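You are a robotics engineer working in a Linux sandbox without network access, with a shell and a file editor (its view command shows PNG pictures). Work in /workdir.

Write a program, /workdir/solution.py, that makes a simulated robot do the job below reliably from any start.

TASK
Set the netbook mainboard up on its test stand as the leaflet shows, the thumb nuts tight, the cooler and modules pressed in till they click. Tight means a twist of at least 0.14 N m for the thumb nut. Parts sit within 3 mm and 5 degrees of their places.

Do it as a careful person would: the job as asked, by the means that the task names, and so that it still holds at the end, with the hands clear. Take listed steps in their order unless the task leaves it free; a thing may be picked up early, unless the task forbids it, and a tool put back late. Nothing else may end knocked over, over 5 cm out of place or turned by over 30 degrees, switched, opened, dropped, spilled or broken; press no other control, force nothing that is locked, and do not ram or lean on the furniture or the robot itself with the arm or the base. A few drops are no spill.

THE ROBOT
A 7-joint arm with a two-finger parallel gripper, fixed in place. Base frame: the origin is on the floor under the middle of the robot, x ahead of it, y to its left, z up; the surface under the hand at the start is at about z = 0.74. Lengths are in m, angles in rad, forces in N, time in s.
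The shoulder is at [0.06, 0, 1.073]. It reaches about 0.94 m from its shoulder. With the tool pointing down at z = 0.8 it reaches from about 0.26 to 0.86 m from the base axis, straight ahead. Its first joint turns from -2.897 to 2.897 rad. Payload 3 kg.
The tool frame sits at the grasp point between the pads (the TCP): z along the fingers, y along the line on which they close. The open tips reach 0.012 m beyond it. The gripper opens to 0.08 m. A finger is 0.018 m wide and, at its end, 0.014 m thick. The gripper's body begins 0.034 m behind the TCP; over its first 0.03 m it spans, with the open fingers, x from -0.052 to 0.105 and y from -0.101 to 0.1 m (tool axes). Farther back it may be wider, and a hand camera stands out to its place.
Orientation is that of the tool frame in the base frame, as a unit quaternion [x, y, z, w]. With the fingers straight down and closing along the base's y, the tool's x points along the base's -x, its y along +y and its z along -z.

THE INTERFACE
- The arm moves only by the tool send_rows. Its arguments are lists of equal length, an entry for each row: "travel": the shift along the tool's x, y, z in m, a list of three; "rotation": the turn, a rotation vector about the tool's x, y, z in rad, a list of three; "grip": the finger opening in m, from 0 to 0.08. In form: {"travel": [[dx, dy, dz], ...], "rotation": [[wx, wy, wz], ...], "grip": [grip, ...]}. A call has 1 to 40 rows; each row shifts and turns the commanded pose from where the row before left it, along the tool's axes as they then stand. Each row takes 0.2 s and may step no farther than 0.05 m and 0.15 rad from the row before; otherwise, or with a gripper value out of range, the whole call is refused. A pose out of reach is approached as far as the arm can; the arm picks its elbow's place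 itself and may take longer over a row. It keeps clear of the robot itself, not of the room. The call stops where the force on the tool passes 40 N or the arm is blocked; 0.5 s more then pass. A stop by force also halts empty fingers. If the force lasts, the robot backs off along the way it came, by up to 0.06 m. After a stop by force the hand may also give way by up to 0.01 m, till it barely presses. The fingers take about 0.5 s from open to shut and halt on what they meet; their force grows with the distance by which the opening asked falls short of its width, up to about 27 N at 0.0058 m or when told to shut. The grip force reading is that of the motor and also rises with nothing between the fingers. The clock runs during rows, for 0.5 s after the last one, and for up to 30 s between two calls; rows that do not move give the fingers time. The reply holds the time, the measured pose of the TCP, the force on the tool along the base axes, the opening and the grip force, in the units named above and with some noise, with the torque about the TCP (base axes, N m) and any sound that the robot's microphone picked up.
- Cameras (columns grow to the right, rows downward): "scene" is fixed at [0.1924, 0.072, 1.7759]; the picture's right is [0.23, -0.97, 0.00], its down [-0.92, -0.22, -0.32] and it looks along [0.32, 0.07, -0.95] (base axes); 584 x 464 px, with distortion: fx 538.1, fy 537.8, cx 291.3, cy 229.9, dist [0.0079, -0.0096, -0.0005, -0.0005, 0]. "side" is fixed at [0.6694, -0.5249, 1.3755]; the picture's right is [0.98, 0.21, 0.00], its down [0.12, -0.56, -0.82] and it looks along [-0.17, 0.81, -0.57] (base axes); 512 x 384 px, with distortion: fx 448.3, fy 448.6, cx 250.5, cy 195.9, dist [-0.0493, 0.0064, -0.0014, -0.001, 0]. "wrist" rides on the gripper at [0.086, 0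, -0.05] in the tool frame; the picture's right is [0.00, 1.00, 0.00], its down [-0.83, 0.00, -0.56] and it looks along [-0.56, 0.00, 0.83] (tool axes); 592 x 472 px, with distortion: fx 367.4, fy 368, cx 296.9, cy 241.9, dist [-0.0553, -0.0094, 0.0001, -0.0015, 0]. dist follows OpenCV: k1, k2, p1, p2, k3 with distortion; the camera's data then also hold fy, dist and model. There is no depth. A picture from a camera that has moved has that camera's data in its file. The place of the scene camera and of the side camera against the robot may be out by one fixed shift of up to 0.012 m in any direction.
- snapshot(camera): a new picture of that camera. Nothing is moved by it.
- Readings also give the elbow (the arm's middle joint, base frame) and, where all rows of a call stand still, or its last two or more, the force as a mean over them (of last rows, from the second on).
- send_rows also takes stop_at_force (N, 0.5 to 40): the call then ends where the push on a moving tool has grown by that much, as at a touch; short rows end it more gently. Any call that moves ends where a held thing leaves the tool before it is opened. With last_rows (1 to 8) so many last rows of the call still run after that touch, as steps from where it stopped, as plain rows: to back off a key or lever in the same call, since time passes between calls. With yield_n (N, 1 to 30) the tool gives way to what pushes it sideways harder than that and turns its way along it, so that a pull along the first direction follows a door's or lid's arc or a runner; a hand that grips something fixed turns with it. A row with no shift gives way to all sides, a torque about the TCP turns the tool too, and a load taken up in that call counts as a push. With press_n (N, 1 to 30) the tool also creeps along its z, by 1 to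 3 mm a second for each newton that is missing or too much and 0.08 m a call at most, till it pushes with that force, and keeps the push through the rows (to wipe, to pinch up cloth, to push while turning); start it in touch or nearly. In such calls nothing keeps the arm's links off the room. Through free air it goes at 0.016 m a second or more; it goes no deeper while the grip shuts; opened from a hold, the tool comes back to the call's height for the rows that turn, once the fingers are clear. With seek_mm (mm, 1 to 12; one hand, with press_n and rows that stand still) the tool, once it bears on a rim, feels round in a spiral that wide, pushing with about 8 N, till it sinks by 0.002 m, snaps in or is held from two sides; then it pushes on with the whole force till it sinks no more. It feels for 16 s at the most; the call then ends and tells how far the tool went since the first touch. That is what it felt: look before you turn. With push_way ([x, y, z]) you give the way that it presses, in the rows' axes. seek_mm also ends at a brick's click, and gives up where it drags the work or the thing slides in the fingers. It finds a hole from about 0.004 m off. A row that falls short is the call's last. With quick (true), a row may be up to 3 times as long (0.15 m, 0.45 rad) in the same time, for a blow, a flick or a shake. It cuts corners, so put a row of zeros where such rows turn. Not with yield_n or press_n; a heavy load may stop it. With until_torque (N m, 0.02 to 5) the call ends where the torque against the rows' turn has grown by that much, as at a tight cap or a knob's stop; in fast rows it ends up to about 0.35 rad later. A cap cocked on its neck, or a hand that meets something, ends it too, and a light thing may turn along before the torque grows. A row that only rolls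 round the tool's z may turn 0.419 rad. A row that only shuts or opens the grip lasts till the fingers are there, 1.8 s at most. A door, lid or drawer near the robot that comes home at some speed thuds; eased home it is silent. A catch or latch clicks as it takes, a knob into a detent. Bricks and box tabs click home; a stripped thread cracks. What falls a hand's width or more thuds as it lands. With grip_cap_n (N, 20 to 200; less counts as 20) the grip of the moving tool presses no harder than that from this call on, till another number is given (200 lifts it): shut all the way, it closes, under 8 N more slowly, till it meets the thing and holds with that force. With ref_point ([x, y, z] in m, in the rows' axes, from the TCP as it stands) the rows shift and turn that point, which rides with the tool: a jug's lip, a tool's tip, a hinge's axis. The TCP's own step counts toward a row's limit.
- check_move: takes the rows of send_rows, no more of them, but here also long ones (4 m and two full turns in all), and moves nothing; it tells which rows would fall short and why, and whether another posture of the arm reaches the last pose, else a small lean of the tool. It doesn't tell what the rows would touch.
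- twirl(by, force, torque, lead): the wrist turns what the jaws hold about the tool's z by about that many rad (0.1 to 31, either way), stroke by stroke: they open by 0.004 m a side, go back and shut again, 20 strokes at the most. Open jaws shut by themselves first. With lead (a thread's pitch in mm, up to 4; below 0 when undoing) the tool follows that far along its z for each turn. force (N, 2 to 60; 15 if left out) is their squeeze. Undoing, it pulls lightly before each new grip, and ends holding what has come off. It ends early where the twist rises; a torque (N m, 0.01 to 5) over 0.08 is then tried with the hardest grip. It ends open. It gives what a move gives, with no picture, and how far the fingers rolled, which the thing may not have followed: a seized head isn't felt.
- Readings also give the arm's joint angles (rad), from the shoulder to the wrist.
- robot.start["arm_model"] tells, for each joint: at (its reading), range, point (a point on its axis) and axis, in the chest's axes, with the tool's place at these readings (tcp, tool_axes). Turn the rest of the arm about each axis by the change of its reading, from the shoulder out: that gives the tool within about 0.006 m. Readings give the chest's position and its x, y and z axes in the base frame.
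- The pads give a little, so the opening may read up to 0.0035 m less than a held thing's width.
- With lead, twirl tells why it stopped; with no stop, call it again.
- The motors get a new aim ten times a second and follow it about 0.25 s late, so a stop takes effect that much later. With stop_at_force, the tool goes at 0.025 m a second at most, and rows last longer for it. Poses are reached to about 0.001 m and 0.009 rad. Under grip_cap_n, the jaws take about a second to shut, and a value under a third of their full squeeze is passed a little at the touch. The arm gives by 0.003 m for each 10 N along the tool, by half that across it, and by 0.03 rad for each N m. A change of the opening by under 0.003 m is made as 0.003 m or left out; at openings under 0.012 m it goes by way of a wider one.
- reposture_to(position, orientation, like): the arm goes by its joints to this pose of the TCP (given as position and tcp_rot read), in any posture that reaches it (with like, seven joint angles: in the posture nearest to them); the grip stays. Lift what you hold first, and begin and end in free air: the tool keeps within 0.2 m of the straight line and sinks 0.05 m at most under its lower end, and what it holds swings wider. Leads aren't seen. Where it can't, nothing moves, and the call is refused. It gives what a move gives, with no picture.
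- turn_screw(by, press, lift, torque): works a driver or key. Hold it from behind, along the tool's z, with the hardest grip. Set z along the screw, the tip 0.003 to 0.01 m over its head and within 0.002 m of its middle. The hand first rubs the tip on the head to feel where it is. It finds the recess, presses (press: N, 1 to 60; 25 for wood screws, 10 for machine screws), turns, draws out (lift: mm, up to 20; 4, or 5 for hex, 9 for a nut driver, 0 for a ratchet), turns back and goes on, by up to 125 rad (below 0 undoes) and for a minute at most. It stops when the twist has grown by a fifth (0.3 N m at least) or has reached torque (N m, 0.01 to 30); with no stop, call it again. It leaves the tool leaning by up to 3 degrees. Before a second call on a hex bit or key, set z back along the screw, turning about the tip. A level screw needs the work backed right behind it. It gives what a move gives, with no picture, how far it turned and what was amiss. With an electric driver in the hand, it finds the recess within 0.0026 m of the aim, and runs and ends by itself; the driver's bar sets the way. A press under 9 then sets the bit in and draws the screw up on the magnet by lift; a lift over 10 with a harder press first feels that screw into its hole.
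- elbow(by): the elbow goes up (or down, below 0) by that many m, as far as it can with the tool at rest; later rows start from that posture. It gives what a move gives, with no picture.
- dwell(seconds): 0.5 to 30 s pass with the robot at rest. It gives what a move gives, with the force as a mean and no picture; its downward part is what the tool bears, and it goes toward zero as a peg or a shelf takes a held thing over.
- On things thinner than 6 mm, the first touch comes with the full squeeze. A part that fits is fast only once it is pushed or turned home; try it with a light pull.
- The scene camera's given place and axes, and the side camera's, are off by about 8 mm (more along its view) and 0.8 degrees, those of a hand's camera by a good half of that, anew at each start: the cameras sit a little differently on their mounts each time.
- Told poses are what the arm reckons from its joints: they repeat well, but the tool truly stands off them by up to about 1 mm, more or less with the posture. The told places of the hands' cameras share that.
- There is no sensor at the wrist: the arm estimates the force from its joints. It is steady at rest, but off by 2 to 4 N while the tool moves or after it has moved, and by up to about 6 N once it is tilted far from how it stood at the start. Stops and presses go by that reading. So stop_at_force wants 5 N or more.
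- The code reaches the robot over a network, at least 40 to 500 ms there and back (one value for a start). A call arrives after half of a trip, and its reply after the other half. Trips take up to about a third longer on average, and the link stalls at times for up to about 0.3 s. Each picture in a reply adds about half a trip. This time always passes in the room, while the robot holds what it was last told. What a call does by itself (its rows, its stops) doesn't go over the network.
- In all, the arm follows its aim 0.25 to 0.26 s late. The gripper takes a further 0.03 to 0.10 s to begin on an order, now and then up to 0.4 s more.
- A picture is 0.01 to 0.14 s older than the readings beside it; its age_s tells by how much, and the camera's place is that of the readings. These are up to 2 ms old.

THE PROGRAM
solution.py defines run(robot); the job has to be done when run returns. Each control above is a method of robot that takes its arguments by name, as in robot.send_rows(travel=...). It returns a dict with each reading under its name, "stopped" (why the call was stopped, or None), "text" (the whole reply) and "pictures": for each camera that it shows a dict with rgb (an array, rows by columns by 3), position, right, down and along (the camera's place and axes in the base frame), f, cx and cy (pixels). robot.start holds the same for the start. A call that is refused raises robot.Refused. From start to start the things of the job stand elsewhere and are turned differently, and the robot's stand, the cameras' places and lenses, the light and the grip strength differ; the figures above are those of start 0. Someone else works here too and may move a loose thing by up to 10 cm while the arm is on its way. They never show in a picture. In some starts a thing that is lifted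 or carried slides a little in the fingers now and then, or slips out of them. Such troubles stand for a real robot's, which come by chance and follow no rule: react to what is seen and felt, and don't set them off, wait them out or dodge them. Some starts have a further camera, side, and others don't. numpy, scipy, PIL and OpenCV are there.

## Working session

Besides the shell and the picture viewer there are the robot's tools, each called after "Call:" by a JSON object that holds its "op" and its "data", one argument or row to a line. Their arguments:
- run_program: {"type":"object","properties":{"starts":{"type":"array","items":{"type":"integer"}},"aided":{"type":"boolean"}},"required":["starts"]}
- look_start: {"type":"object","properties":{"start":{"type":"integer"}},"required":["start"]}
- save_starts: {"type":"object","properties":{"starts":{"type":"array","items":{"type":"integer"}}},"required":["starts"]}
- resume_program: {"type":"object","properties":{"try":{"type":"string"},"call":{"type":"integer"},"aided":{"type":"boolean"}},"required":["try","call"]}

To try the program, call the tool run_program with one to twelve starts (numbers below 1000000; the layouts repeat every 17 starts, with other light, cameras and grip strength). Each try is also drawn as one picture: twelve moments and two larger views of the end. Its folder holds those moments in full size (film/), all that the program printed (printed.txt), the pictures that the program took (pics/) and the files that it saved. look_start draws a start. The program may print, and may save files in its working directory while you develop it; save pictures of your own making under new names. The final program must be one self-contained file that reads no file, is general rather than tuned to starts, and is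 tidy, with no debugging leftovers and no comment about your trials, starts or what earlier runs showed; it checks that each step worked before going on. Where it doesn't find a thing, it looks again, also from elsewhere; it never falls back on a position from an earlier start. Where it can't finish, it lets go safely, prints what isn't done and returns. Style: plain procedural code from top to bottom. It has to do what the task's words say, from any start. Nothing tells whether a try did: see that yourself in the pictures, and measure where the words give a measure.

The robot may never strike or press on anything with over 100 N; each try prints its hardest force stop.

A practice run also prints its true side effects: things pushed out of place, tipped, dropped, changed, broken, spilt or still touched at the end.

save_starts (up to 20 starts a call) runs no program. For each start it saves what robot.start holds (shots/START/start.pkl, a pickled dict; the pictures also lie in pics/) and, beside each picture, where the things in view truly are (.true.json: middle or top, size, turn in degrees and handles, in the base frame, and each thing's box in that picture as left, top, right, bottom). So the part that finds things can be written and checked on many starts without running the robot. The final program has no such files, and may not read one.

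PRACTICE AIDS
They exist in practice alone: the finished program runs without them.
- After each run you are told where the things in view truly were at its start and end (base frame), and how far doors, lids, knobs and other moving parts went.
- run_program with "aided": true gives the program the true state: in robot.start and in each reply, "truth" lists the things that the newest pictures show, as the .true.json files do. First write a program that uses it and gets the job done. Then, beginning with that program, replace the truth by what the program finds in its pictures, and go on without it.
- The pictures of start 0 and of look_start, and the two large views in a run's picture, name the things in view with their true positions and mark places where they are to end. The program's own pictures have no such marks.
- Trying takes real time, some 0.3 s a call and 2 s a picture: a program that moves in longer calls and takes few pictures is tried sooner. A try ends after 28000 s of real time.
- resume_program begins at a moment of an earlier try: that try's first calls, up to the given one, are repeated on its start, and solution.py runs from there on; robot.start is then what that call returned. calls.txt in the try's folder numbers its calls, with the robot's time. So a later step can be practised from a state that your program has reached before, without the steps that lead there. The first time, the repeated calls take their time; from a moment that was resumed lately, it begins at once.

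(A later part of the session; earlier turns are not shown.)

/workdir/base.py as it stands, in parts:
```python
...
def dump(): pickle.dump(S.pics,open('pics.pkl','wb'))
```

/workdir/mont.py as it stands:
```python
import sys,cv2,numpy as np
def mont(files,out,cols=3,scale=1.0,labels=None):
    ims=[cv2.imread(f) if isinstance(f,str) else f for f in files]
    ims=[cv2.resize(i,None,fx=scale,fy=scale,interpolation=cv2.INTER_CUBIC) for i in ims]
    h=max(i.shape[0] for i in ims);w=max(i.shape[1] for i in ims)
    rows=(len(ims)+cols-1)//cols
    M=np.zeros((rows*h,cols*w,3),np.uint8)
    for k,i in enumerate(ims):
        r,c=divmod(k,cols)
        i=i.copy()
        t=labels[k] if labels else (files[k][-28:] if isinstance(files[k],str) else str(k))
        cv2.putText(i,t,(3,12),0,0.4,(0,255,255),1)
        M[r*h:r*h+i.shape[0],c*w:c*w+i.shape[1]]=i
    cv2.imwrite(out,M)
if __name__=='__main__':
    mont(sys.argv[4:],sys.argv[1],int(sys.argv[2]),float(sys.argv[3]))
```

Call:
{"op": "run_program", "data": {
  "starts": [0]
}}

```text
start 0: the program ran to its end; ended at 103 s after 96 calls; force stops 0; side effects: none; picture: runs/006_start0/film.png
truly, at the start (base frame, m): nylon spacer middle [0.455, 0.442, 0.746], turned -36.0 degrees; nylon spacer middle [0.324, 0.21, 0.746], turned -6.0 degrees; nylon spacer middle [0.439, 0.067, 0.746], turned -104.0 degrees; nylon spacer middle [0.639, 0.295, 0.746], turned -164.0 degrees; netbook mainboard middle [0.296, 0.436, 0.769], turned -11.0 degrees; thumb nut middle [0.387, 0.205, 0.746], turned 34.0 degrees; thumb nut middle [0.675, -0.025, 0.746], turned -30.0 degrees; thumb nut middle [0.258, 0.234, 0.746], turned -161.0 degrees; thumb nut middle [0.63, -0.039, 0.746], turned 70.0 degrees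; copper heat sink middle [0.839, 0.192, 0.751], turned 75.0 degrees; clip-on fan middle [0.676, 0.065, 0.747], turned -149.0 degrees; memory module middle [0.64, 0.198, 0.759], turned -126.0 degrees; memory module middle [0.619, 0.168, 0.759], turned -126.0 degrees; drive card middle [0.577, 0.153, 0.765], turned -36.0 degrees; radio card middle [0.619, 0.123, 0.759], turned -36.0 degrees; fault code display middle [0.556, 0.124, 0.761], turned -36.0 degrees
truly, at the end (base frame, m): nylon spacer middle [0.455, 0.442, 0.746], turned -36.0 degrees; nylon spacer middle [0.324, 0.21, 0.746], turned -6.0 degrees; nylon spacer middle [0.439, 0.067, 0.746], turned -104.0 degrees; nylon spacer middle [0.639, 0.295, 0.746], turned -164.0 degrees; netbook mainboard middle [0.296, 0.436, 0.769], turned -11.0 degrees; thumb nut middle [0.387, 0.205, 0.746], turned 34.0 degrees; thumb nut middle [0.675, -0.025, 0.746], turned -30.0 degrees; thumb nut middle [0.258, 0.234, 0.746], turned -161.0 degrees; thumb nut middle [0.63, -0.039, 0.746], turned 70.0 degrees; copper heat sink middle [0.839, 0.192, 0.751], turned 75.0 degrees; clip-on fan middle [0.676, 0.065, 0.747], turned -149.0 degrees; memory module middle [0.64, 0.198, 0.759], turned -126.0 degrees; memory module middle [0.619, 0.168, 0.759], turned -126.0 degrees; drive card middle [0.577, 0.153, 0.765], turned -36.0 degrees; radio card middle [0.619, 0.123, 0.759], turned -36.0 degrees; fault code display middle [0.556, 0.124, 0.761], turned -36.0 degrees
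719, 0.766, -1.038]
9 [0.4919 0.2754 0.8741] None [0.675, 0.225, -0.105, 2.358, 0.042, 0.56, -1.85]
10 [0.4979 0.3292 0.8805] None [0.935, 0.616, -0.307, 1.689, 0.072, 1.452, -0.223]
11 [0.4545 0.2823 0.9643] None [0.976, 0.119, -0.342, 2.176, -0.016, 1.148, -0.185]
12 [0.4458 0.2749 0.8734] None [0.937, 0.147, -0.309, 2.489, 0.094, 0.515, -0.272]
13 [0.4171 0.2427 0.8649] None [0.81, 0.072, -0.082, 2.742, 0.775, 0.042, -0.855]
14 [0.4445 0.3202 0.8742] None [1.286, 0.237, -0.572, 2.393, 0.243, 0.564, 1.269]
15 [0.4881 0.2785 0.9136] None [0.939, 0.262, -0.508, 2.194, 0.693, 1.052, 0.724]
16 [0.3284 0.4293 0.869 ] None [1.171, 0.342, -0.288, 2.178, 0.649, 0.998, 0.611]
17 [0.2867 0.4379 0.8557] None [1.48, 0.244, -0.368, 2.419, 0.188, 0.503, 1.145]
18 [0.3043 0.4787 0.8348] None [1.279, 0.644, -0.154, 1.751, -0.051, 1.339, -0.22]
19 [0.2953 0.4382 0.8394] None [1.189, 0.279, -0.103, 2.407, 0.065, 0.457, -0.347]
20 [0.2928 0.4161 0.8357] None [0.799, 0.255, 0.325, 2.609, 0.536, 0.0, -0.813]
21 [0.3049 0.4342 0.8556] None [0.768, 0.248, 0.274, 2.407, -0.129, 0.497, -1.805]
22 [0.273  0.4407 0.8719] None [1.063, 0.185, 0.113, 2.429, -0.794, 0.597, -1.094]
23 [0.3014 0.444  0.8558] None [0.637, 0.278, 0.414, 2.377, -0.225, 0.522, -2.946]
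24 0.0799 0.1
25 0.0601 0.1
26 0.04 0.1
27 0.02 0.1
28 0.0099 0.1
29 0.0 21.2
t: 95.5
position: [0.3002, 0.2998, 0.7522]
tcp_rot: [-0.636, 0.772, 0.001, 0.001]
ft_force: [-1.0, 1.3, 0.9]
ft_torque: [-0.05, -0.22, 0.11]
finger_gap: 0.0
finger_force: 21.5
joint angles: [0.81, 0.372, 0.038, 2.71, -0.199, 0.058, -0.335]
elbow: [0.1901, 0.1408, 1.3369]
joints allow a turn about the tool's z of: [3.491, -4.014]
chest position: [-0.0, 0.0002, 1.0731]
chest axes: [[1.0, 0.0, 0.0], [0.0, 1.0, 0.0], [0.0, 0.0, 1.0]]
stopped in row 26: the force on the tool changed by as much as was asked; the commanded pose now lies on the row's line, as far along as the tool got
t: 100.4
position: [0.3005, 0.3004, 0.7523]
tcp_rot: [-0.636, 0.772, 0.001, 0.001]
ft_force: [-1.1, 0.1, 1.9]
ft_torque: [0.1, -0.24, 0.04]
finger_gap: 0.04
finger_force: 0.1
joint angles: [0.81, 0.374, 0.038, 2.709, -0.202, 0.059, -0.332]
elbow: [0.1901, 0.1409, 1.3369]
joints allow a turn about the tool's z of: [3.491, -4.014]
chest position: [-0.0, 0.0002, 1.0731]
chest axes: [[1.0, 0.0, 0.0], [0.0, 1.0, 0.0], [0.0, 0.0, 1.0]]
stopped in row 15: the force on the tool changed by as much as was asked; the commanded pose now lies on the row's line, as far along as the tool got
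```

```bash
cd /workdir; python3 -c "
import cv2,pickle,numpy as np
from mont import mont
P=pickle.load(open('runs/006_start0/pics.pkl','rb'))
def g(i,gam=0.5): return (255*(P[i][0]['rgb'][:,:,::-1]/255.)**gam).astype(np.uint8)
mont([g(i)[320:,60:540] for i in (24,26,27,29)],'tmp/a.png',2,2)
from scipy.spatial.transform import Rotation as Rot
np.set_printoptions(precision=4,suppress=True)
for p,pos,R in P[:24:3]:
    C=np.c_[p['right'],p['down'],p['along']]
    print(R.T@(p['position']-pos),Rot.from_matrix(R.T@C).as_rotvec(),p['age_s'])
"
```

```text
[ 0.0863  0.     -0.0507] [-0.468  -0.4676  1.5213] 0.024
[ 0.0858 -0.0003 -0.0509] [-0.469  -0.4667  1.5187] 0.044
[ 0.0865 -0.0003 -0.0506] [-0.4671 -0.4682  1.5187] 0.036
[ 0.0866 -0.0004 -0.0505] [-0.4693 -0.4693  1.5191] 0.049
[ 0.0859 -0.0004 -0.0507] [-0.4695 -0.466   1.5192] 0.047
[ 0.0861  0.0003 -0.0508] [-0.4675 -0.4647  1.5197] 0.03
[ 0.0863 -0.0002 -0.0508] [-0.469  -0.4693  1.5192] 0.039
[ 0.0862 -0.0002 -0.0509] [-0.4661 -0.4691  1.5203] 0.029
```

View /workdir/tmp/a.png

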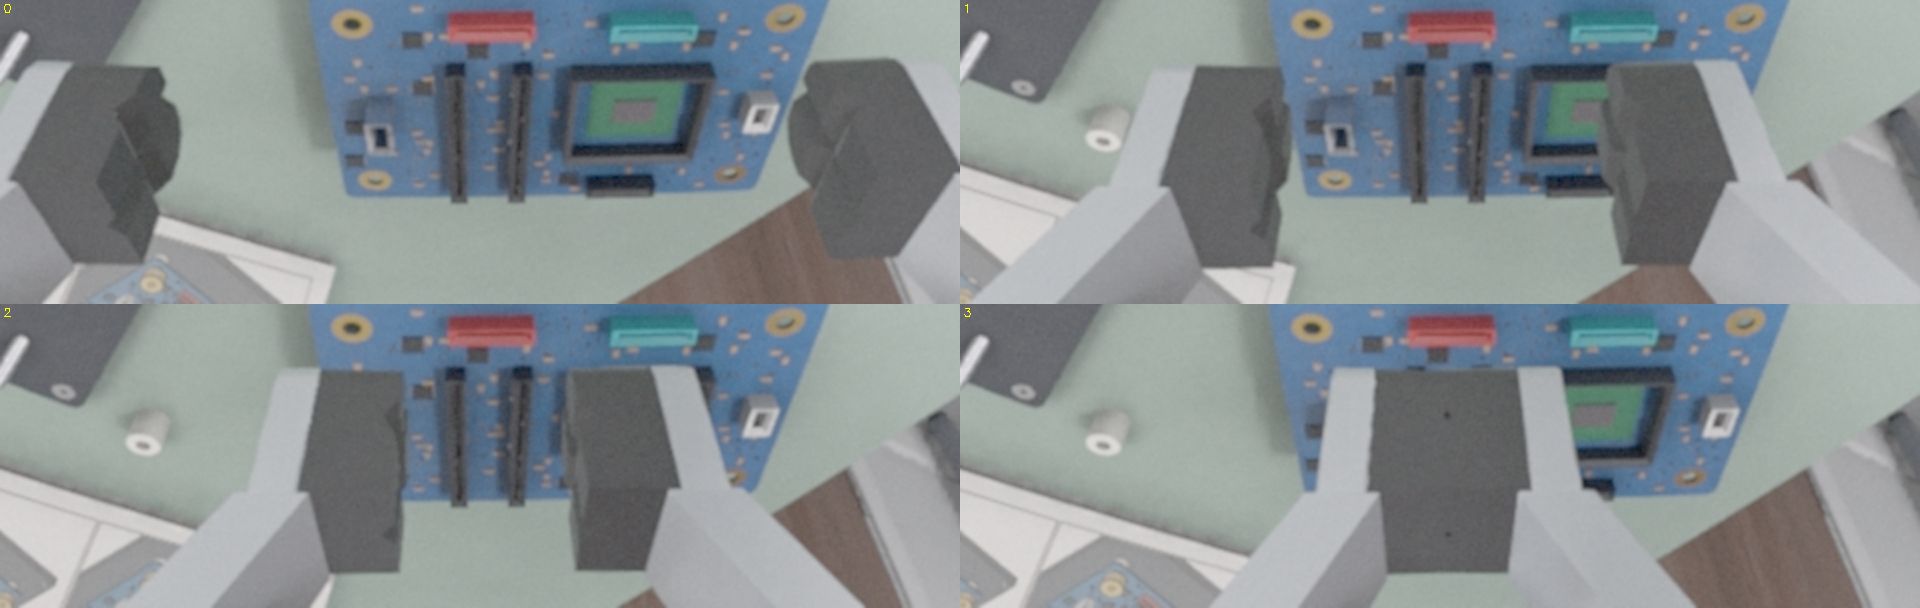

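```bash
cd /workdir; cat > vis.py <<'E'
import numpy as np,cv2,pickle
from scipy.spatial.transform import Rotation as Rot
from scipy.optimize import least_squares
np.set_printoptions(precision=4,suppress=True,linewidth=200)
def mkview(p):
    C=np.c_[p['right'],p['down'],p['along']].astype(float);u,_,vt=np.linalg.svd(C)
    return dict(img=p['rgb'].astype(np.float32),o=np.array(p['position'],float),C=u@vt,f=np.array([p['f'],p['fy']]),c=np.array([p['cx'],p['cy']]),k=np.array(p['dist'],float))
def corr(v,h):
    w=dict(v); w['o']=v['o']+v['C']@h[:3]; w['C']=v['C']@Rot.from_rotvec(h[3:6]).as_matrix()
    if len(h)>6: w['f']=v['f']*(1+h[6])
    if len(h)>7: w['k']=v['k']+np.array([h[7],0,0,0,0])
    if len(h)>8: w['c']=v['c']+h[8:10]*1000
    return w
def proj(v,P):
    q=(np.asarray(P,float)-v['o'])@v['C'];z=np.maximum(q[...,2],1e-3)
    x=q[...,0]/z;y=q[...,1]/z;r=np.minimum(x*x+y*y,2.0);k1,k2,p1,p2,k3=v['k']
    g=1+r*(k1+r*(k2+r*k3))
    return np.stack([x*g+2*p1*x*y+p2*(r+2*x*x),y*g+p1*(r+2*y*y)+2*p2*x*y],-1)*v['f']+v['c']
def rays(v,uv):
    K=np.array([[v['f'][0],0,v['c'][0]],[0,v['f'][1],v['c'][1]],[0,0,1]])
    n=cv2.undistortPoints(np.array(uv,float).reshape(-1,1,2),K,v['k']).reshape(-1,2)
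    return np.c_[n,np.ones(len(n))]@v['C'].T
def onz(v,uv,z):
    d=rays(v,uv);return v['o']+d*((z-v['o'][2])/d[:,2])[:,None]
def place(x,P):
    "x: xyz,yaw[,rx,ry]"
    R=Rot.from_euler('z',x[3]).as_matrix()
    if len(x)>4: R=R@Rot.from_rotvec([x[4],x[5],0]).as_matrix()
    return np.asarray(P)@R.T+x[:3]
def ortho(v,x,w,h,res,z=0):
    a=(np.arange(int(w/res))+.5)*res-w/2;b=h/2-(np.arange(int(h/res))+.5)*res
    A,B=np.meshgrid(a,b);uv=proj(v,place(x,np.stack([A,B,A*0+z],-1))).astype(np.float32)
    return cv2.remap(v['img'],uv[...,0],uv[...,1],cv2.INTER_CUBIC)
def bgr(i,gam=0.7): return (255*(np.clip(i[:,:,::-1],0,255)/255.)**gam).astype(np.uint8)
def grid(im,w,h,res,step=0.01):
    for a in np.arange(-int(w/2/step),int(w/2/step)+1)*step:
        u=int(round((a+w/2)/res-.5));cv2.line(im,(u,0),(u,8),(0,255,255),1);cv2.putText(im,'%d'%round(a*1000),(u-8,20),0,0.35,(0,255,255),1)
    for b in np.arange(-int(h/2/step),int(h/2/step)+1)*step:
        u=int(round((h/2-b)/res-.5));cv2.line(im,(0,u),(8,u),(0,255,255),1);cv2.putText(im,'%d'%round(b*1000),(10,u+4),0,0.35,(0,255,255),1)
    return im
def circle(c,r,col,n=24):
    a=np.arange(n)*2*np.pi/n;d=np.c_[np.cos(a),np.sin(a),a*0]
    return np.c_[np.array(c)+r*d,np.c_[-d[:,1],d[:,0],a*0],np.tile(col,(n,1))]
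def line(a,b,col,step=0.003,m=0.0):
    a=np.array(a,float);b=np.array(b,float);L=np.linalg.norm(b-a);t=(b-a)/L;n=max(2,int((L-2*m)/step))
    s=m+(np.arange(n)+.5)/n*(L-2*m)
    return np.c_[a+s[:,None]*t,np.tile(t,(n,1)),np.tile(col,(n,1))]
def rect(c,w,h,col,step=0.003,m=0.0):
    q=np.array(c)+np.array([[-w,-h,0],[w,-h,0],[w,h,0],[-w,h,0]])/2
    return np.vstack([line(q[i],q[(i+1)%4],col,step,m) for i in range(4)])
def measure(v,P,T,col,reach):
    uv=proj(v,P);t=proj(v,P+T*1e-4)-uv;t/=np.linalg.norm(t,axis=1)[:,None]+1e-12
    n=np.c_[-t[:,1],t[:,0]]  # outward for ccw outlines seen from above
    s=np.arange(-reach-1.5,reach+1.6,0.5)
    g=0
    for a in (-1,0,1):
        q=(uv[:,None]+a*t[:,None]+s[None,:,None]*n[:,None]).astype(np.float32)
        g=g+cv2.remap(v['img'],q[...,0],q[...,1],cv2.INTER_CUBIC)/3
    d=((g[:,:-4]+g[:,1:-3]-g[:,3:-1]-g[:,4:])*col[:,None]).sum(2)/2; s=s[2:-2]
    k=np.argmax(d[:,1:-1],1)+1;i=np.arange(len(k))
    a,b,c=d[i,k-1],d[i,k],d[i,k+1]
    off=s[k]+0.25*(a-c)/np.minimum(a-2*b+c,-1e-6)
    H,W=v['img'].shape[:2]
    ok=(b>=a)&(b>=c)&(b>4)&(uv[:,0]>reach+3)&(uv[:,0]<W-reach-4)&(uv[:,1]>reach+3)&(uv[:,1]<H-reach-4)
    return uv+off[:,None]*n,n,np.where(ok,b,0)
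def load(run):
    return [mkview(p[0]) for p in pickle.load(open(f'/workdir/runs/{run}/pics.pkl','rb'))]
E
python3 -c "
from vis import *
from mont import mont
V=load('006_start0')
a=grid(bgr(ortho(V[10],np.array([0.469,0.299,0.748,np.radians(-43)]),0.22,0.19,0.00025)),0.22,0.19,0.00025)
b=grid(bgr(ortho(V[18],np.array([0.296,0.436,0.7636,np.radians(-11)]),0.18,0.13,0.00017)),0.18,0.13,0.00017)
cv2.imwrite('tmp/a.png',np.hstack([a[:760],b[:760]]))
"
```

```text
(no output)
```

View /workdir/tmp/a.png

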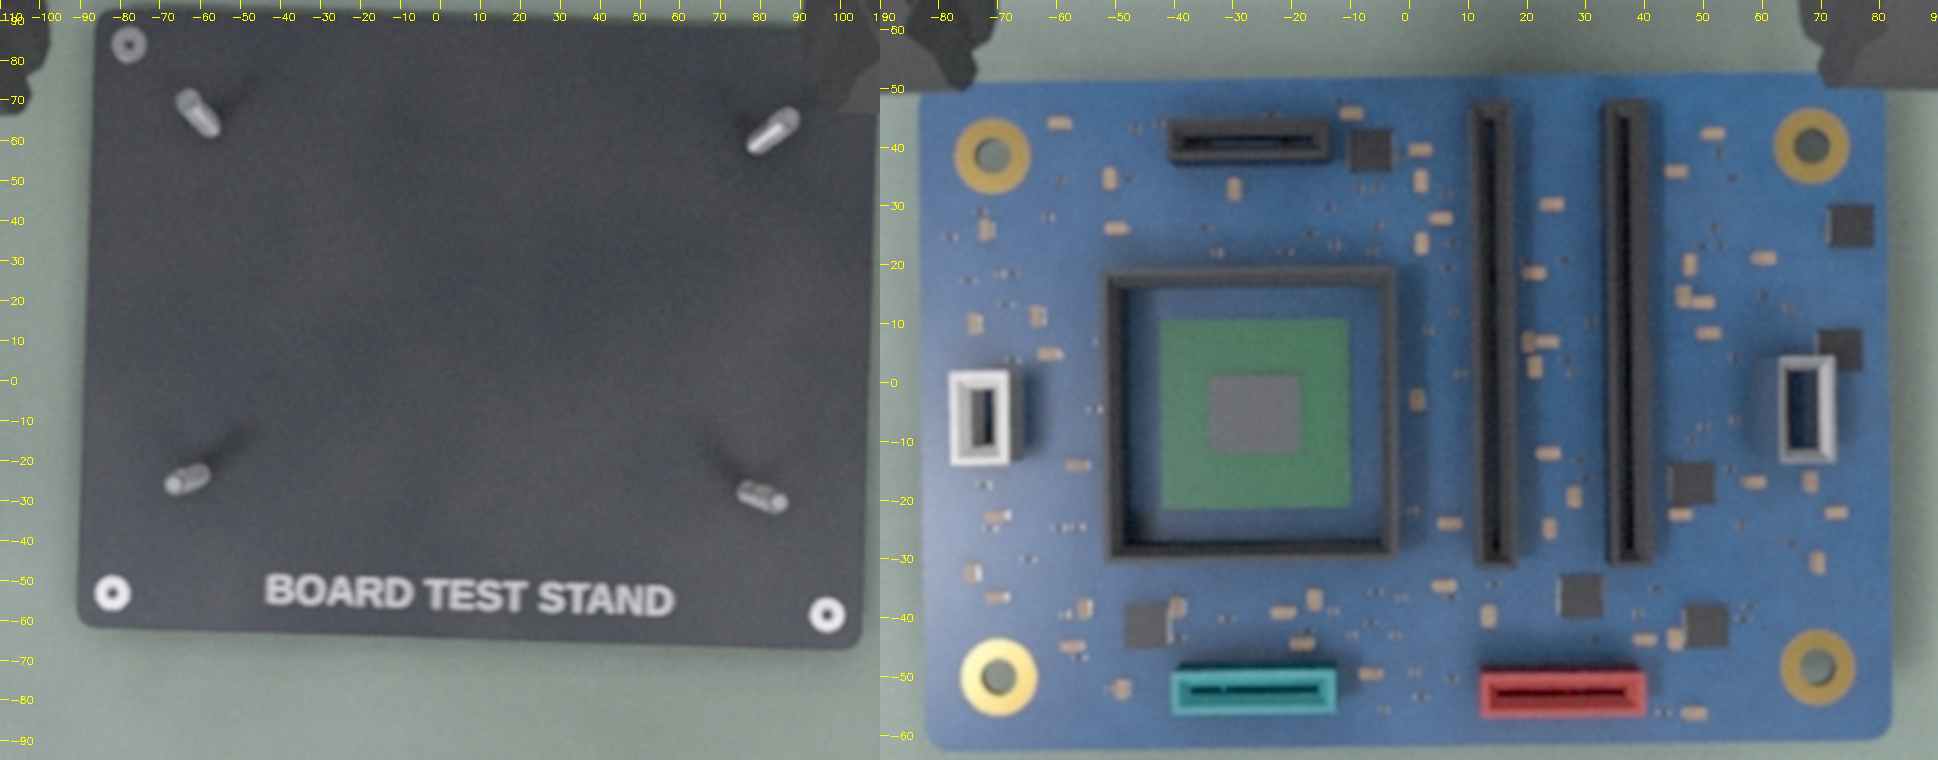

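```bash
cd /workdir; cat > ba1.py <<'E'
from vis import *
V=load('006_start0')
xs=np.array([0.469,0.299,0.748,np.radians(-43)]);xb=np.array([0.296,0.436,0.7636,np.radians(-11)])
P=np.vstack([place(xs,np.array([[-77,84,0],[100,78,0],[-81,-53,0],[97,-58,0]])*1e-3*0.97),place(xb,np.array([[-66,42,0],[66,42,0],[-66,-42,0],[66,-42,0]])*1e-3)])
def find(v,p,kind,w):
    res=0.00025
    uv=proj(v,p)
    if not(12<uv[0]<580 and 12<uv[1]<460): return None
    if uv[1]>345 and (uv[0]<165 or uv[0]>430): return None
    im=ortho(v,np.r_[p,0],w,w,res)
    g=im.mean(2) if kind==0 else im[...,0]-im[...,2]
    ro,ri=(0.0042,0.0013) if kind==0 else (0.006,0.003)
    n=int(ro*1.35/res);y,x=np.mgrid[-n:n+1,-n:n+1]*res;r=np.hypot(x,y)
    t=cv2.GaussianBlur(((r<ro)&(r>ri)).astype(np.float32),(0,0),2)
    m=cv2.matchTemplate(g,t,cv2.TM_CCOEFF_NORMED);_,s,_,l=cv2.minMaxLoc(m)
    if s<0.8: return None
    c=p+np.array([(l[0]+n+.5)*res-w/2,w/2-(l[1]+n+.5)*res,0])
    col=np.array([1,1,1])/3 if kind==0 else np.array([1,0,-1])/1.4
    for it in range(3):
        M=circle(c,ro,col,32)
        uv,nn,wt=measure(v,M[:,:3],M[:,3:6],M[:,6:],2)
        if (wt>0).sum()<20: return None
        def f(x): 
            M=circle(np.r_[x[:2],c[2]],x[2],col,32);return ((proj(v,M[:,:3])-uv)*nn).sum(1)*(wt>0)
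        r=least_squares(f,np.r_[c[:2],ro],x_scale=1e-3,loss='soft_l1',f_scale=0.3);c[:2]=r.x[:2];ro=r.x[2]
    return proj(v,c),ro
h=np.zeros(6)
for it in range(3):
    O=[]
    for i,v in enumerate(V[:24]):
        for j in range(8):
            r=find(corr(v,h),P[j],j//4,0.045 if it==0 else 0.022)
            if r is not None and ((j<4)==(i<16) or it): O.append((i,j,r[0],r[1]))
    def f(x,n=6,O=O): return np.concatenate([proj(corr(V[i],x[:n]),x[n+3*j:n+3+3*j])-uv for i,j,uv,_ in O])
    r=least_squares(f,np.r_[h,P.ravel()],x_scale=1e-3,loss='soft_l1',f_scale=0.5);h=r.x[:6];P=r.x[6:].reshape(-1,3)
    print(len(O),h*1e3,np.sqrt(np.mean(r.fun**2)))
print(P)
for a in (0,4): print([round(1e3*np.linalg.norm(P[a+i]-P[a+j]),2) for i,j in ((0,1),(2,3),(0,2),(1,3),(0,3),(1,2))])
for i in range(24): print(i,' '.join('%d:%5.2f,%5.2f'%(o[1],*e) for o,e in zip(O,r.fun.reshape(-1,2)) if o[0]==i))
print([np.median([o[3] for o in O if o[1]//4==k]) for k in (0,1)])
for n in (7,8,10):
    r=least_squares(f,np.r_[h,np.zeros(n-6),P.ravel()],x_scale=1e-3,loss='soft_l1',f_scale=0.5,args=(n,));print(r.x[:n]*1e3,np.sqrt(np.mean(r.fun**2)),r.x[n+2::3])
pickle.dump((h,P,O),open('ba1.pkl','wb'))
E
python3 ba1.py
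```

```text
83 [-1.1778  4.4513  7.9991 -1.5059  0.7649  6.3499] 0.19299692117868755
103 [-1.2463  4.5487  8.077  -1.1072  1.2817  4.7008] 0.19593879770489234
103 [-1.2458  4.549   8.074  -1.1107  1.2809  4.7022] 0.19592379514396824
[[0.4739 0.4118 0.7486]
 [0.5955 0.2902 0.7484]
 [0.3806 0.3185 0.7484]
 [0.5022 0.1969 0.7483]
 [0.2394 0.4892 0.7642]
 [0.369  0.4651 0.7641]
 [0.224  0.4068 0.764 ]
 [0.3536 0.3826 0.7641]]
[np.float64(171.98), np.float64(172.06), np.float64(131.95), np.float64(131.99), np.float64(216.79), np.float64(216.83)]
[np.float64(131.81), np.float64(131.79), np.float64(83.89), np.float64(83.95), np.float64(156.21), np.float64(156.28)]
0 1: 0.28, 0.21 2: 0.24, 0.20 3: 0.20, 0.23
1 0: 0.03, 0.05 1: 0.13, 0.17 3: 0.10, 0.30
2 0:-0.02,-0.39 1: 0.09,-0.21 3: 0.06,-0.27
3 0: 0.19,-0.17 1: 0.28,-0.21 2: 0.09, 0.00 3: 0.16,-0.15 5: 0.06,-0.23 7: 0.16,-0.25
4 0:-0.06,-0.12 1: 0.05,-0.25 2:-0.27, 0.04 5: 0.05,-0.17 6:-0.55,-0.13 7:-0.08,-0.03
5 0: 0.04,-0.12 2: 0.03,-0.12 5: 0.22,-0.17 7: 0.13,-0.07
6 0:-0.20, 0.03 2: 0.01, 0.08 3: 0.13,-0.02 5: 0.06, 0.22 7:-0.01, 0.31
7 2:-0.06, 0.11 3:-0.15, 0.17
8 0:-0.12,-0.01 1:-0.05, 0.09 2:-0.12, 0.08 3:-0.03, 0.23 7:-0.08, 0.08
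9 0: 0.06, 0.03 1: 0.08,-0.21 2:-0.01,-0.05 3: 0.02,-0.17 7: 0.13, 0.10
10 0:-0.14, 0.17 2: 0.01, 0.19 3:-0.19, 0.15 7: 0.04, 0.18
11 0:-0.08, 0.03 1:-0.05, 0.00 2: 0.00, 0.27 3:-0.19, 0.25 5:-0.20,-0.07 7:-0.07,-0.03
12 0:-0.02,-0.00 1: 0.01, 0.13 2:-0.07, 0.15 3:-0.02, 0.06 7: 0.01,-0.02
13 0: 0.09,-0.06 1: 0.48,-0.01 2: 0.05,-0.32 3: 0.57,-0.23 7:-0.17,-0.12
14 0:-0.02, 0.17 1: 0.12, 0.43 2:-0.14, 0.07 3: 0.03, 0.48
15 0:-0.15,-0.29 1:-0.09,-0.19 2:-0.17,-0.37 3:-0.12,-0.19
16 4:-0.08,-0.06 5:-0.08,-0.05 6:-0.16,-0.02 7:-0.19,-0.05
17 0: 0.18, 0.21 4: 0.02,-0.19 5: 0.22, 0.03 6:-0.10,-0.31 7:-0.03, 0.07
18 2:-0.08, 0.14 4:-0.42, 0.00 5:-0.28, 0.06 6:-0.45,-0.00 7:-0.28,-0.05
19 4:-0.02, 0.09 5: 0.25, 0.05 6:-0.20, 0.14 7: 0.24, 0.00
20 4: 0.30, 0.44 5: 0.26, 0.33 6: 0.45, 0.24 7: 0.19, 0.15
21 4:-0.06,-0.29 5:-0.32,-0.69 6:-0.04,-0.42 7:-0.22,-0.41
22 2: 0.23, 0.04 4: 0.21,-0.05 5: 0.23,-0.15 7: 0.33,-0.04
23 2:-0.22, 0.15 5:-0.32, 0.22 6: 0.02, 0.33
[np.float64(0.004128902428438519), np.float64(0.005986968470070892)]
[-1.2502  4.5391  7.8817 -1.1421  1.2961  4.7041  1.0061] 0.19432319844848925 [0.7486 0.7484 0.7484 0.7483 0.7642 0.764  0.764  0.7641]
[-1.2536  4.5593  7.7309 -1.0368  1.3076  4.7498  1.0223  1.6566] 0.19290945844765695 [0.7486 0.7484 0.7484 0.7482 0.7642 0.7641 0.764  0.7641]
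[-1.2761  4.5323  7.8239  0.3152  0.7981  4.7021  0.2661  2.3213 -0.2508 -0.5875] 0.1900041506454996 [0.7486 0.7484 0.7484 0.7483 0.7642 0.7641 0.764  0.7641]
```

```bash
cd /workdir
cat > m1.py <<'E'
from vis import *
from mont import mont
h,P,O=pickle.load(open('ba1.pkl','rb'))
V=[corr(v,h) for v in load('006_start0')];W=[corr(v,h) for v in load('005_start0')]
def fr(P):
    d=P[1]+P[3]-P[0]-P[2];return np.r_[P.mean(0),np.arctan2(d[1],d[0])]
xs=fr(P[:4]);xb=fr(P[4:])
def overlay(v,P,sc=4,pad=12,lines=None,gam=0.6):
    uv=proj(v,P);a=np.maximum(uv.min(0)-pad,0).astype(int);b=(uv.max(0)+pad).astype(int)
    im=cv2.resize(bgr(v['img'][a[1]:b[1],a[0]:b[0]],gam),None,fx=sc,fy=sc,interpolation=cv2.INTER_CUBIC)
    for q in (uv-a+.5)*sc-.5: cv2.circle(im,tuple(int(round(t*8)) for t in q),6,(0,0,255),-1,cv2.LINE_AA,3)
    return im
def vert(v,x,w,hh,res,gam=0.6):
    "picture on the vertical plane through x along its yaw; z from x[2]"
    a=(np.arange(int(w/res))+.5)*res-w/2;b=hh/2-(np.arange(int(hh/res))+.5)*res
    A,B=np.meshgrid(a,b);uv=proj(v,place(x,np.stack([A,A*0,B],-1))).astype(np.float32)
    return bgr(cv2.remap(v['img'],uv[...,0],uv[...,1],cv2.INTER_CUBIC),gam)
def at(x,p,dyaw=0): return np.r_[place(x,np.array(p)*1e-3),x[3]+dyaw]
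if __name__=='__main__':
    print(xs,np.degrees(xs[3]),xb,np.degrees(xb[3]))
    ims=[]
    for vi,p,dy in ((12,(-66,-32,15),0),(12,(66,-32,15),0),(13,(-66,-32,15),0),(13,(66,-32,15),0),(14,(-66,-32,15),-1.57),(14,(-66,52,15),-1.57),(9,(66,-32,15),1.57),(9,(66,52,15),1.57)):
        ims.append(grid(vert(V[vi],at(xs,p,dy),0.024,0.04,0.0001),0.024,0.04,0.0001,0.005))
    mont(ims,'tmp/a.png',8,1)
E
python3 m1.py
```

```text
[ 0.4881  0.3043  0.7484 -0.7855] -45.00480501843225 [ 0.2965  0.4359  0.7641 -0.1845] -10.56939328188514
```

View /workdir/tmp/a.png

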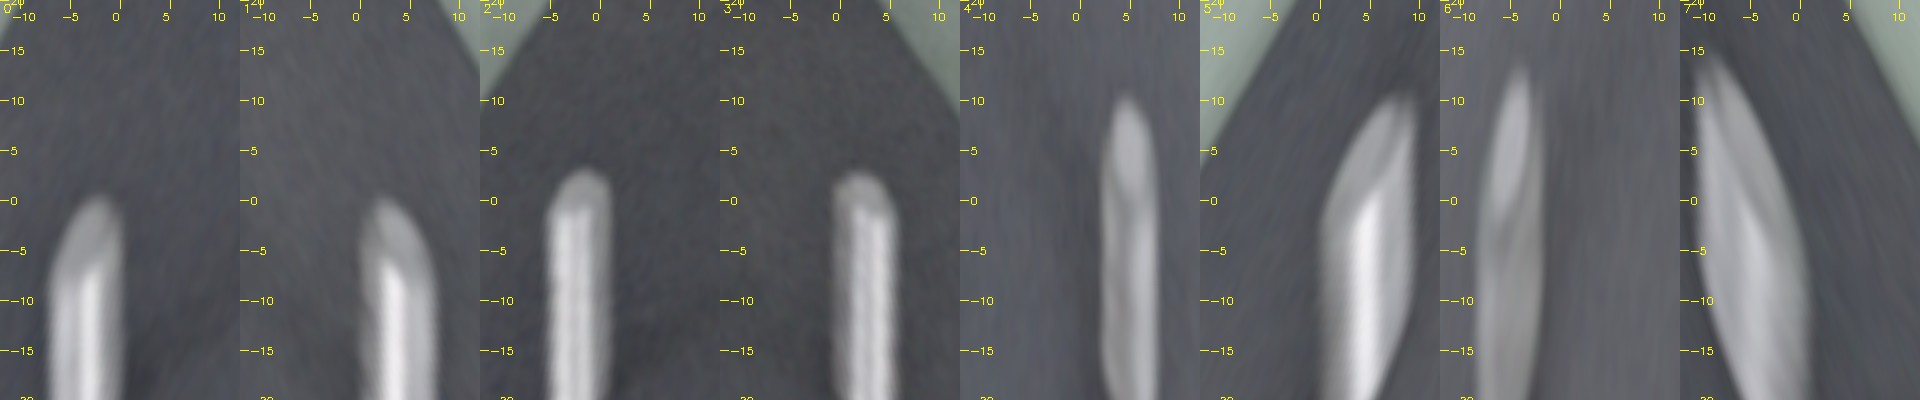

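```bash
cd /workdir; cat > m2.py <<'E'
from m1 import *
ims=[]
for vi,p,dy in ((12,(-66,-37,10),0),(12,(66,-37,10),0),(13,(-66,-37,10),0),(13,(66,-37,10),0),(13,(-66,47,10),0),(13,(66,47,10),0),(14,(-66,47,10),-1.57),(9,(66,-37,10),1.57)):
    ims.append(grid(vert(V[vi],at(xs,p,dy),0.024,0.03,0.0001),0.024,0.03,0.0001,0.005))
a=np.hstack([i[:300,:239] for i in ims])
b=grid(bgr(ortho(V[18],xb,0.164,0.116,0.0001,0.006),0.6),0.164,0.116,0.0001,0.005)
c=grid(vert(V[20],at(xb,(0,-49,0)),0.164,0.03,0.0001),0.164,0.03,0.0001,0.005)
M=np.zeros((300+b.shape[0]+c.shape[0],1920,3),np.uint8);M[:300,:a.shape[1]]=a;M[300:300+b.shape[0],:b.shape[1]]=b;M[300+b.shape[0]:,:c.shape[1]]=c
cv2.imwrite('tmp/a.png',M)
E
python3 m2.py
```

```text
(no output)
```

View /workdir/tmp/a.png

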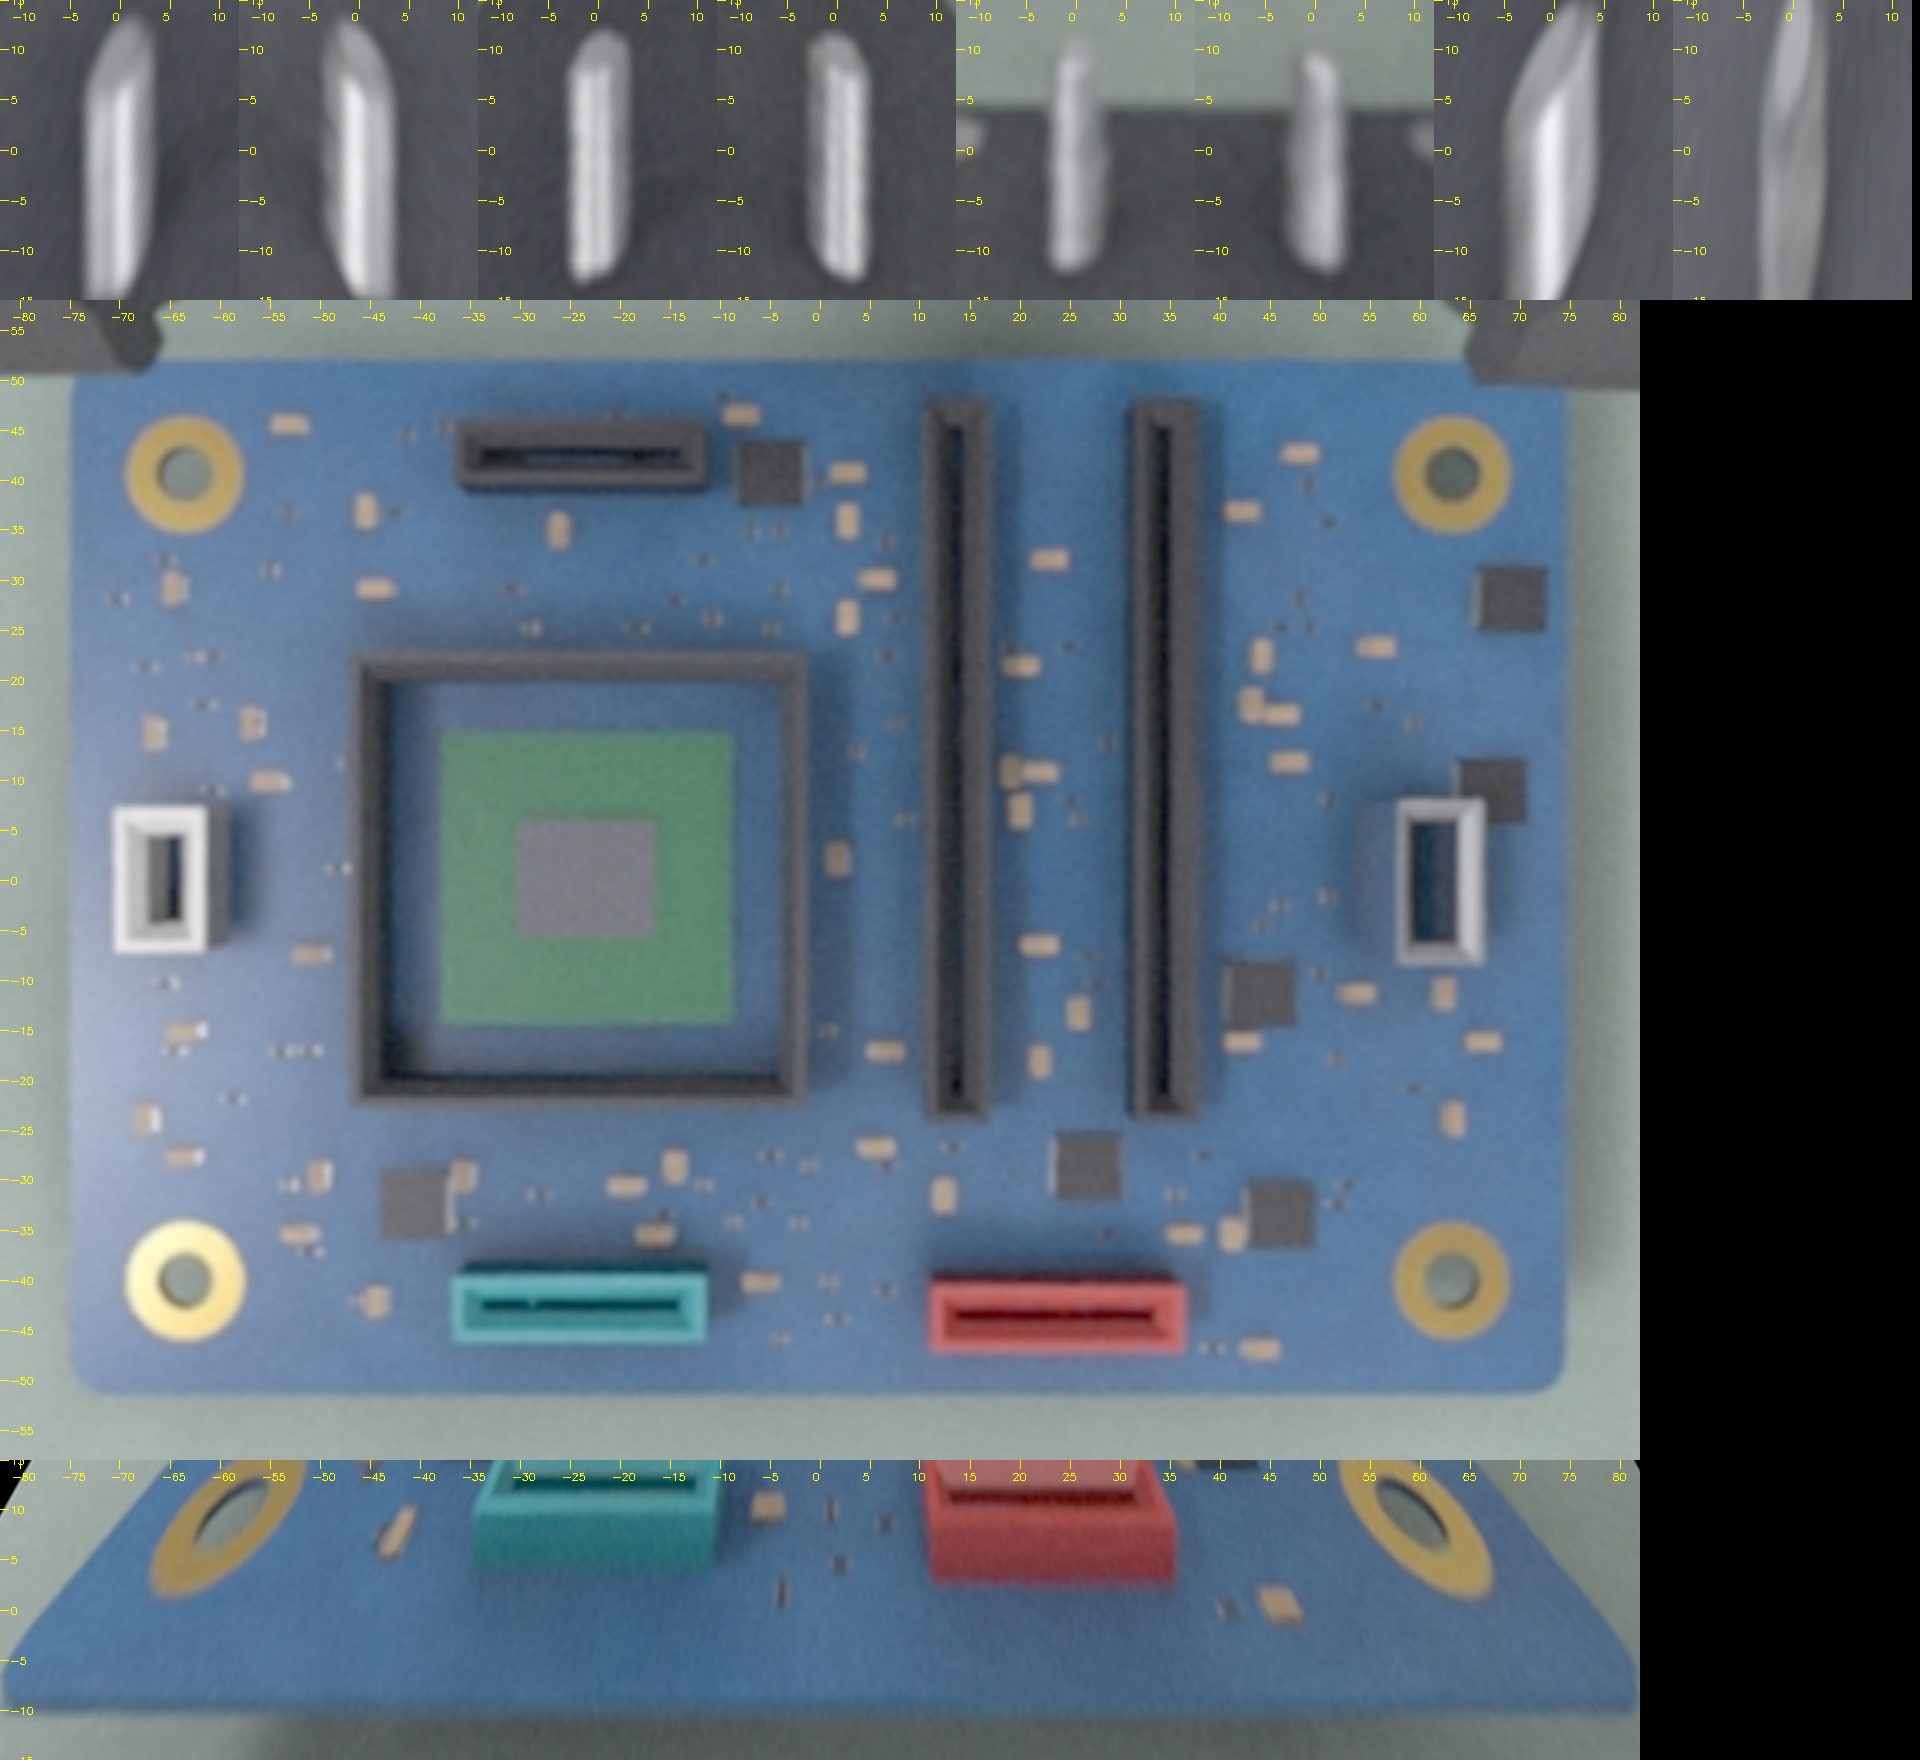

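```bash
cd /workdir; cat > m3.py <<'E'
from m1 import *
def box(c,w,d,z0,z1): return np.array([[c[0]+a*w/2,c[1]+b*d/2,z] for z in (z0,z1) for a,b in ((-1,-1),(1,-1),(1,1),(-1,1))])
def cyl(c,r,z0,z1,n=32,r1=None):
    a=np.arange(n)*2*np.pi/n
    return np.vstack([np.c_[c[0]+rr*np.cos(a),c[1]+rr*np.sin(a),a*0+z] for z,rr in ((z0,r),(z1,r1 or r))])
def sil(v,Q,step=3):
    uv=proj(v,Q);k=cv2.convexHull(uv.astype(np.float32),clockwise=True,returnPoints=False).ravel()
    out=[]
    for i,j in zip(k,np.roll(k,-1)):
        L=np.linalg.norm(uv[j]-uv[i]);n=max(1,int(L/step))
        out+=[(i,j,(s+.5)/n) for s in range(n) if n<3 or 0<s<n-1]
    o=np.array(out);return o[:,0].astype(int),o[:,1].astype(int),o[:,2:]
def fit(views,fn,x,col,reach=(4,3,2,2),keep=None,show=None):
    x=np.array(x,float);col=np.array(col,float);col/=np.linalg.norm(col)
    for rc in reach:
        Q=fn(x);D=[]
        for v in views:
            i,j,t=sil(v,Q);P=Q[i]*(1-t)+Q[j]*t;T=Q[j]-Q[i];T/=np.linalg.norm(T,axis=1)[:,None]
            uv,n,w=measure(v,P,T,np.tile(col,(len(P),1)),rc)
            if keep is not None: w=w*keep(P,T)
            D.append((v,i,j,t,uv,n,np.sqrt(np.minimum(w/ (np.percentile(w,70)+1e-6),1))))
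        def f(x):
            Q=fn(x);return np.concatenate([((proj(v,Q[i]*(1-t)+Q[j]*t)-uv)*n).sum(1)*w for v,i,j,t,uv,n,w in D])
        r=least_squares(f,x,loss='cauchy',f_scale=0.3);x=r.x
    if show is not None:
        Q=fn(x)
        for v,i,j,t,uv,n,w in D: show.append(overlay(v,Q[i]*(1-t)+Q[j]*t,3))
    return x,np.median(abs(r.fun))
if __name__=='__main__':
    np.set_printoptions(precision=2)
    B=V[16:24]+W[0:4]
    for name,x,col in (('frame',(-24,0,45,45,6),(0,-.5,-1)),('m1',(14,12,6,72,5),(0,-.5,-1)),('m2',(35,12,6,72,5),(0,-.5,-1)),('drive',(-24,42.5,25.5,6,5),(0,-.5,-1)),('teal',(-24,-43,25.5,6,5),(0,1,-1)),('red',(24,-44,25.5,6,5),(1,0,-1)),('white',(-65,0,9,14.5,7),(1,.3,-.7)),('usb',(60,0,8.5,16,11),(1,.3,-1))):
        print(name,*fit(B,lambda x:place(xb,box(x[:2],x[2],x[3],0,x[4])*1e-3),x,col))
    print('pcb',*fit(B,lambda x:place(xb,box(x[:2],x[2],x[3],-x[4],0)*1e-3),(0,0,156,108,2),(-1,-.5,1)))
    print('plate',*fit(V[:16],lambda x:place(xs,box(x[:2],x[2],x[3],-x[4],0)*1e-3),(0,0,190,150,8),(-1,-1,-1)))
    for c in ((-66,-37),(66,-37),(-66,47),(66,47)):
        print('stud',*fit(V[8:16],lambda x:place(xs,np.vstack([cyl(x[:2],x[2],0,x[3]-3),cyl(x[:2],1.5,x[3],x[3])])*1e-3),(*c,2.5,21),(1,1,1)))
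    print('spacer',*fit([W[16],W[5],V[17],V[19],V[20],V[9]],lambda x:cyl(x[:2],x[2],740.2,x[3])*1e-3,(324,210,6,752),(1,-.5,.5)))
    print('spacer',*fit(V[8:21],lambda x:cyl(x[:2],x[2],740.2,x[3])*1e-3,(455,442,6,752),(1,-.5,.5)))
    print('nut',*fit([W[16],W[4]],lambda x:cyl(x[:2],x[2],740.2,x[3])*1e-3,(387,205,10,752),(1,0,-1)))
    print('sink',*fit([W[15]],lambda x:place(np.r_[x[:2]*1e-3,0.7402,np.radians(x[2])],box((0,0),40,40,0,22)*1e-3),(839,192,75),(1,-1,0)))
    xr=np.array([0.6,0.15,0.74,np.radians(-36)])
    R=W[7:13]
    ims=[grid(bgr(ortho(W[7],xr,0.1,0.2,0.0002,0.014),0.5),0.1,0.2,0.0002),grid(bgr(ortho(W[13],np.array([0.676,0.065,0.755,np.radians(-149)]),0.06,0.06,0.0001),0.4),0.06,0.06,0.0001,0.005)]
    mont(ims,'tmp/a.png',2,1)
E
python3 m3.py
```

```text
frame [-23.8    0.01  45.18  45.39   6.85] 0.28364523693609617
m1 [14.1  11.94  6.13 72.59  6.02] 0.3778683658558521
m2 [34.88 11.9   6.09 72.49  6.4 ] 0.23168967374218882
drive [-23.89  42.97  24.95   6.3    5.77] 0.12186235829662659
teal [-23.99 -42.98  25.25   6.62   5.98] 0.1376464039175614
red [ 24.05 -44.03  25.15   6.47   6.05] 0.15899998607342938
white [-65.85   0.     9.24  14.56   6.08] 0.1526012000698187
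usb [59.88 -0.02  8.81 15.97 11.14] 0.03555291173558473
pcb [  0.04   0.04 155.53 107.7    1.9 ] 0.20347897879716978
plate [  0.02  -0.09 188.99 148.96   8.61] 0.15204201988652122
stud [-66.02 -36.95   2.54  20.39] 0.13794781802263184
stud [ 66.07 -36.98   2.49  20.19] 0.18246137780873672
stud [-66.07  47.18   2.62  20.32] 0.18512411467557705
stud [65.93 47.09  2.59 20.61] 0.20405894736200877
spacer [324.61 210.32   6.45 752.16] 0.0
spacer [455.58 442.63   6.4  752.39] 0.0
nut [387.24 205.24   9.86 753.33] 0.05755573428551909
sink [839.45 191.85  74.6 ] 0.3899603950297321
```

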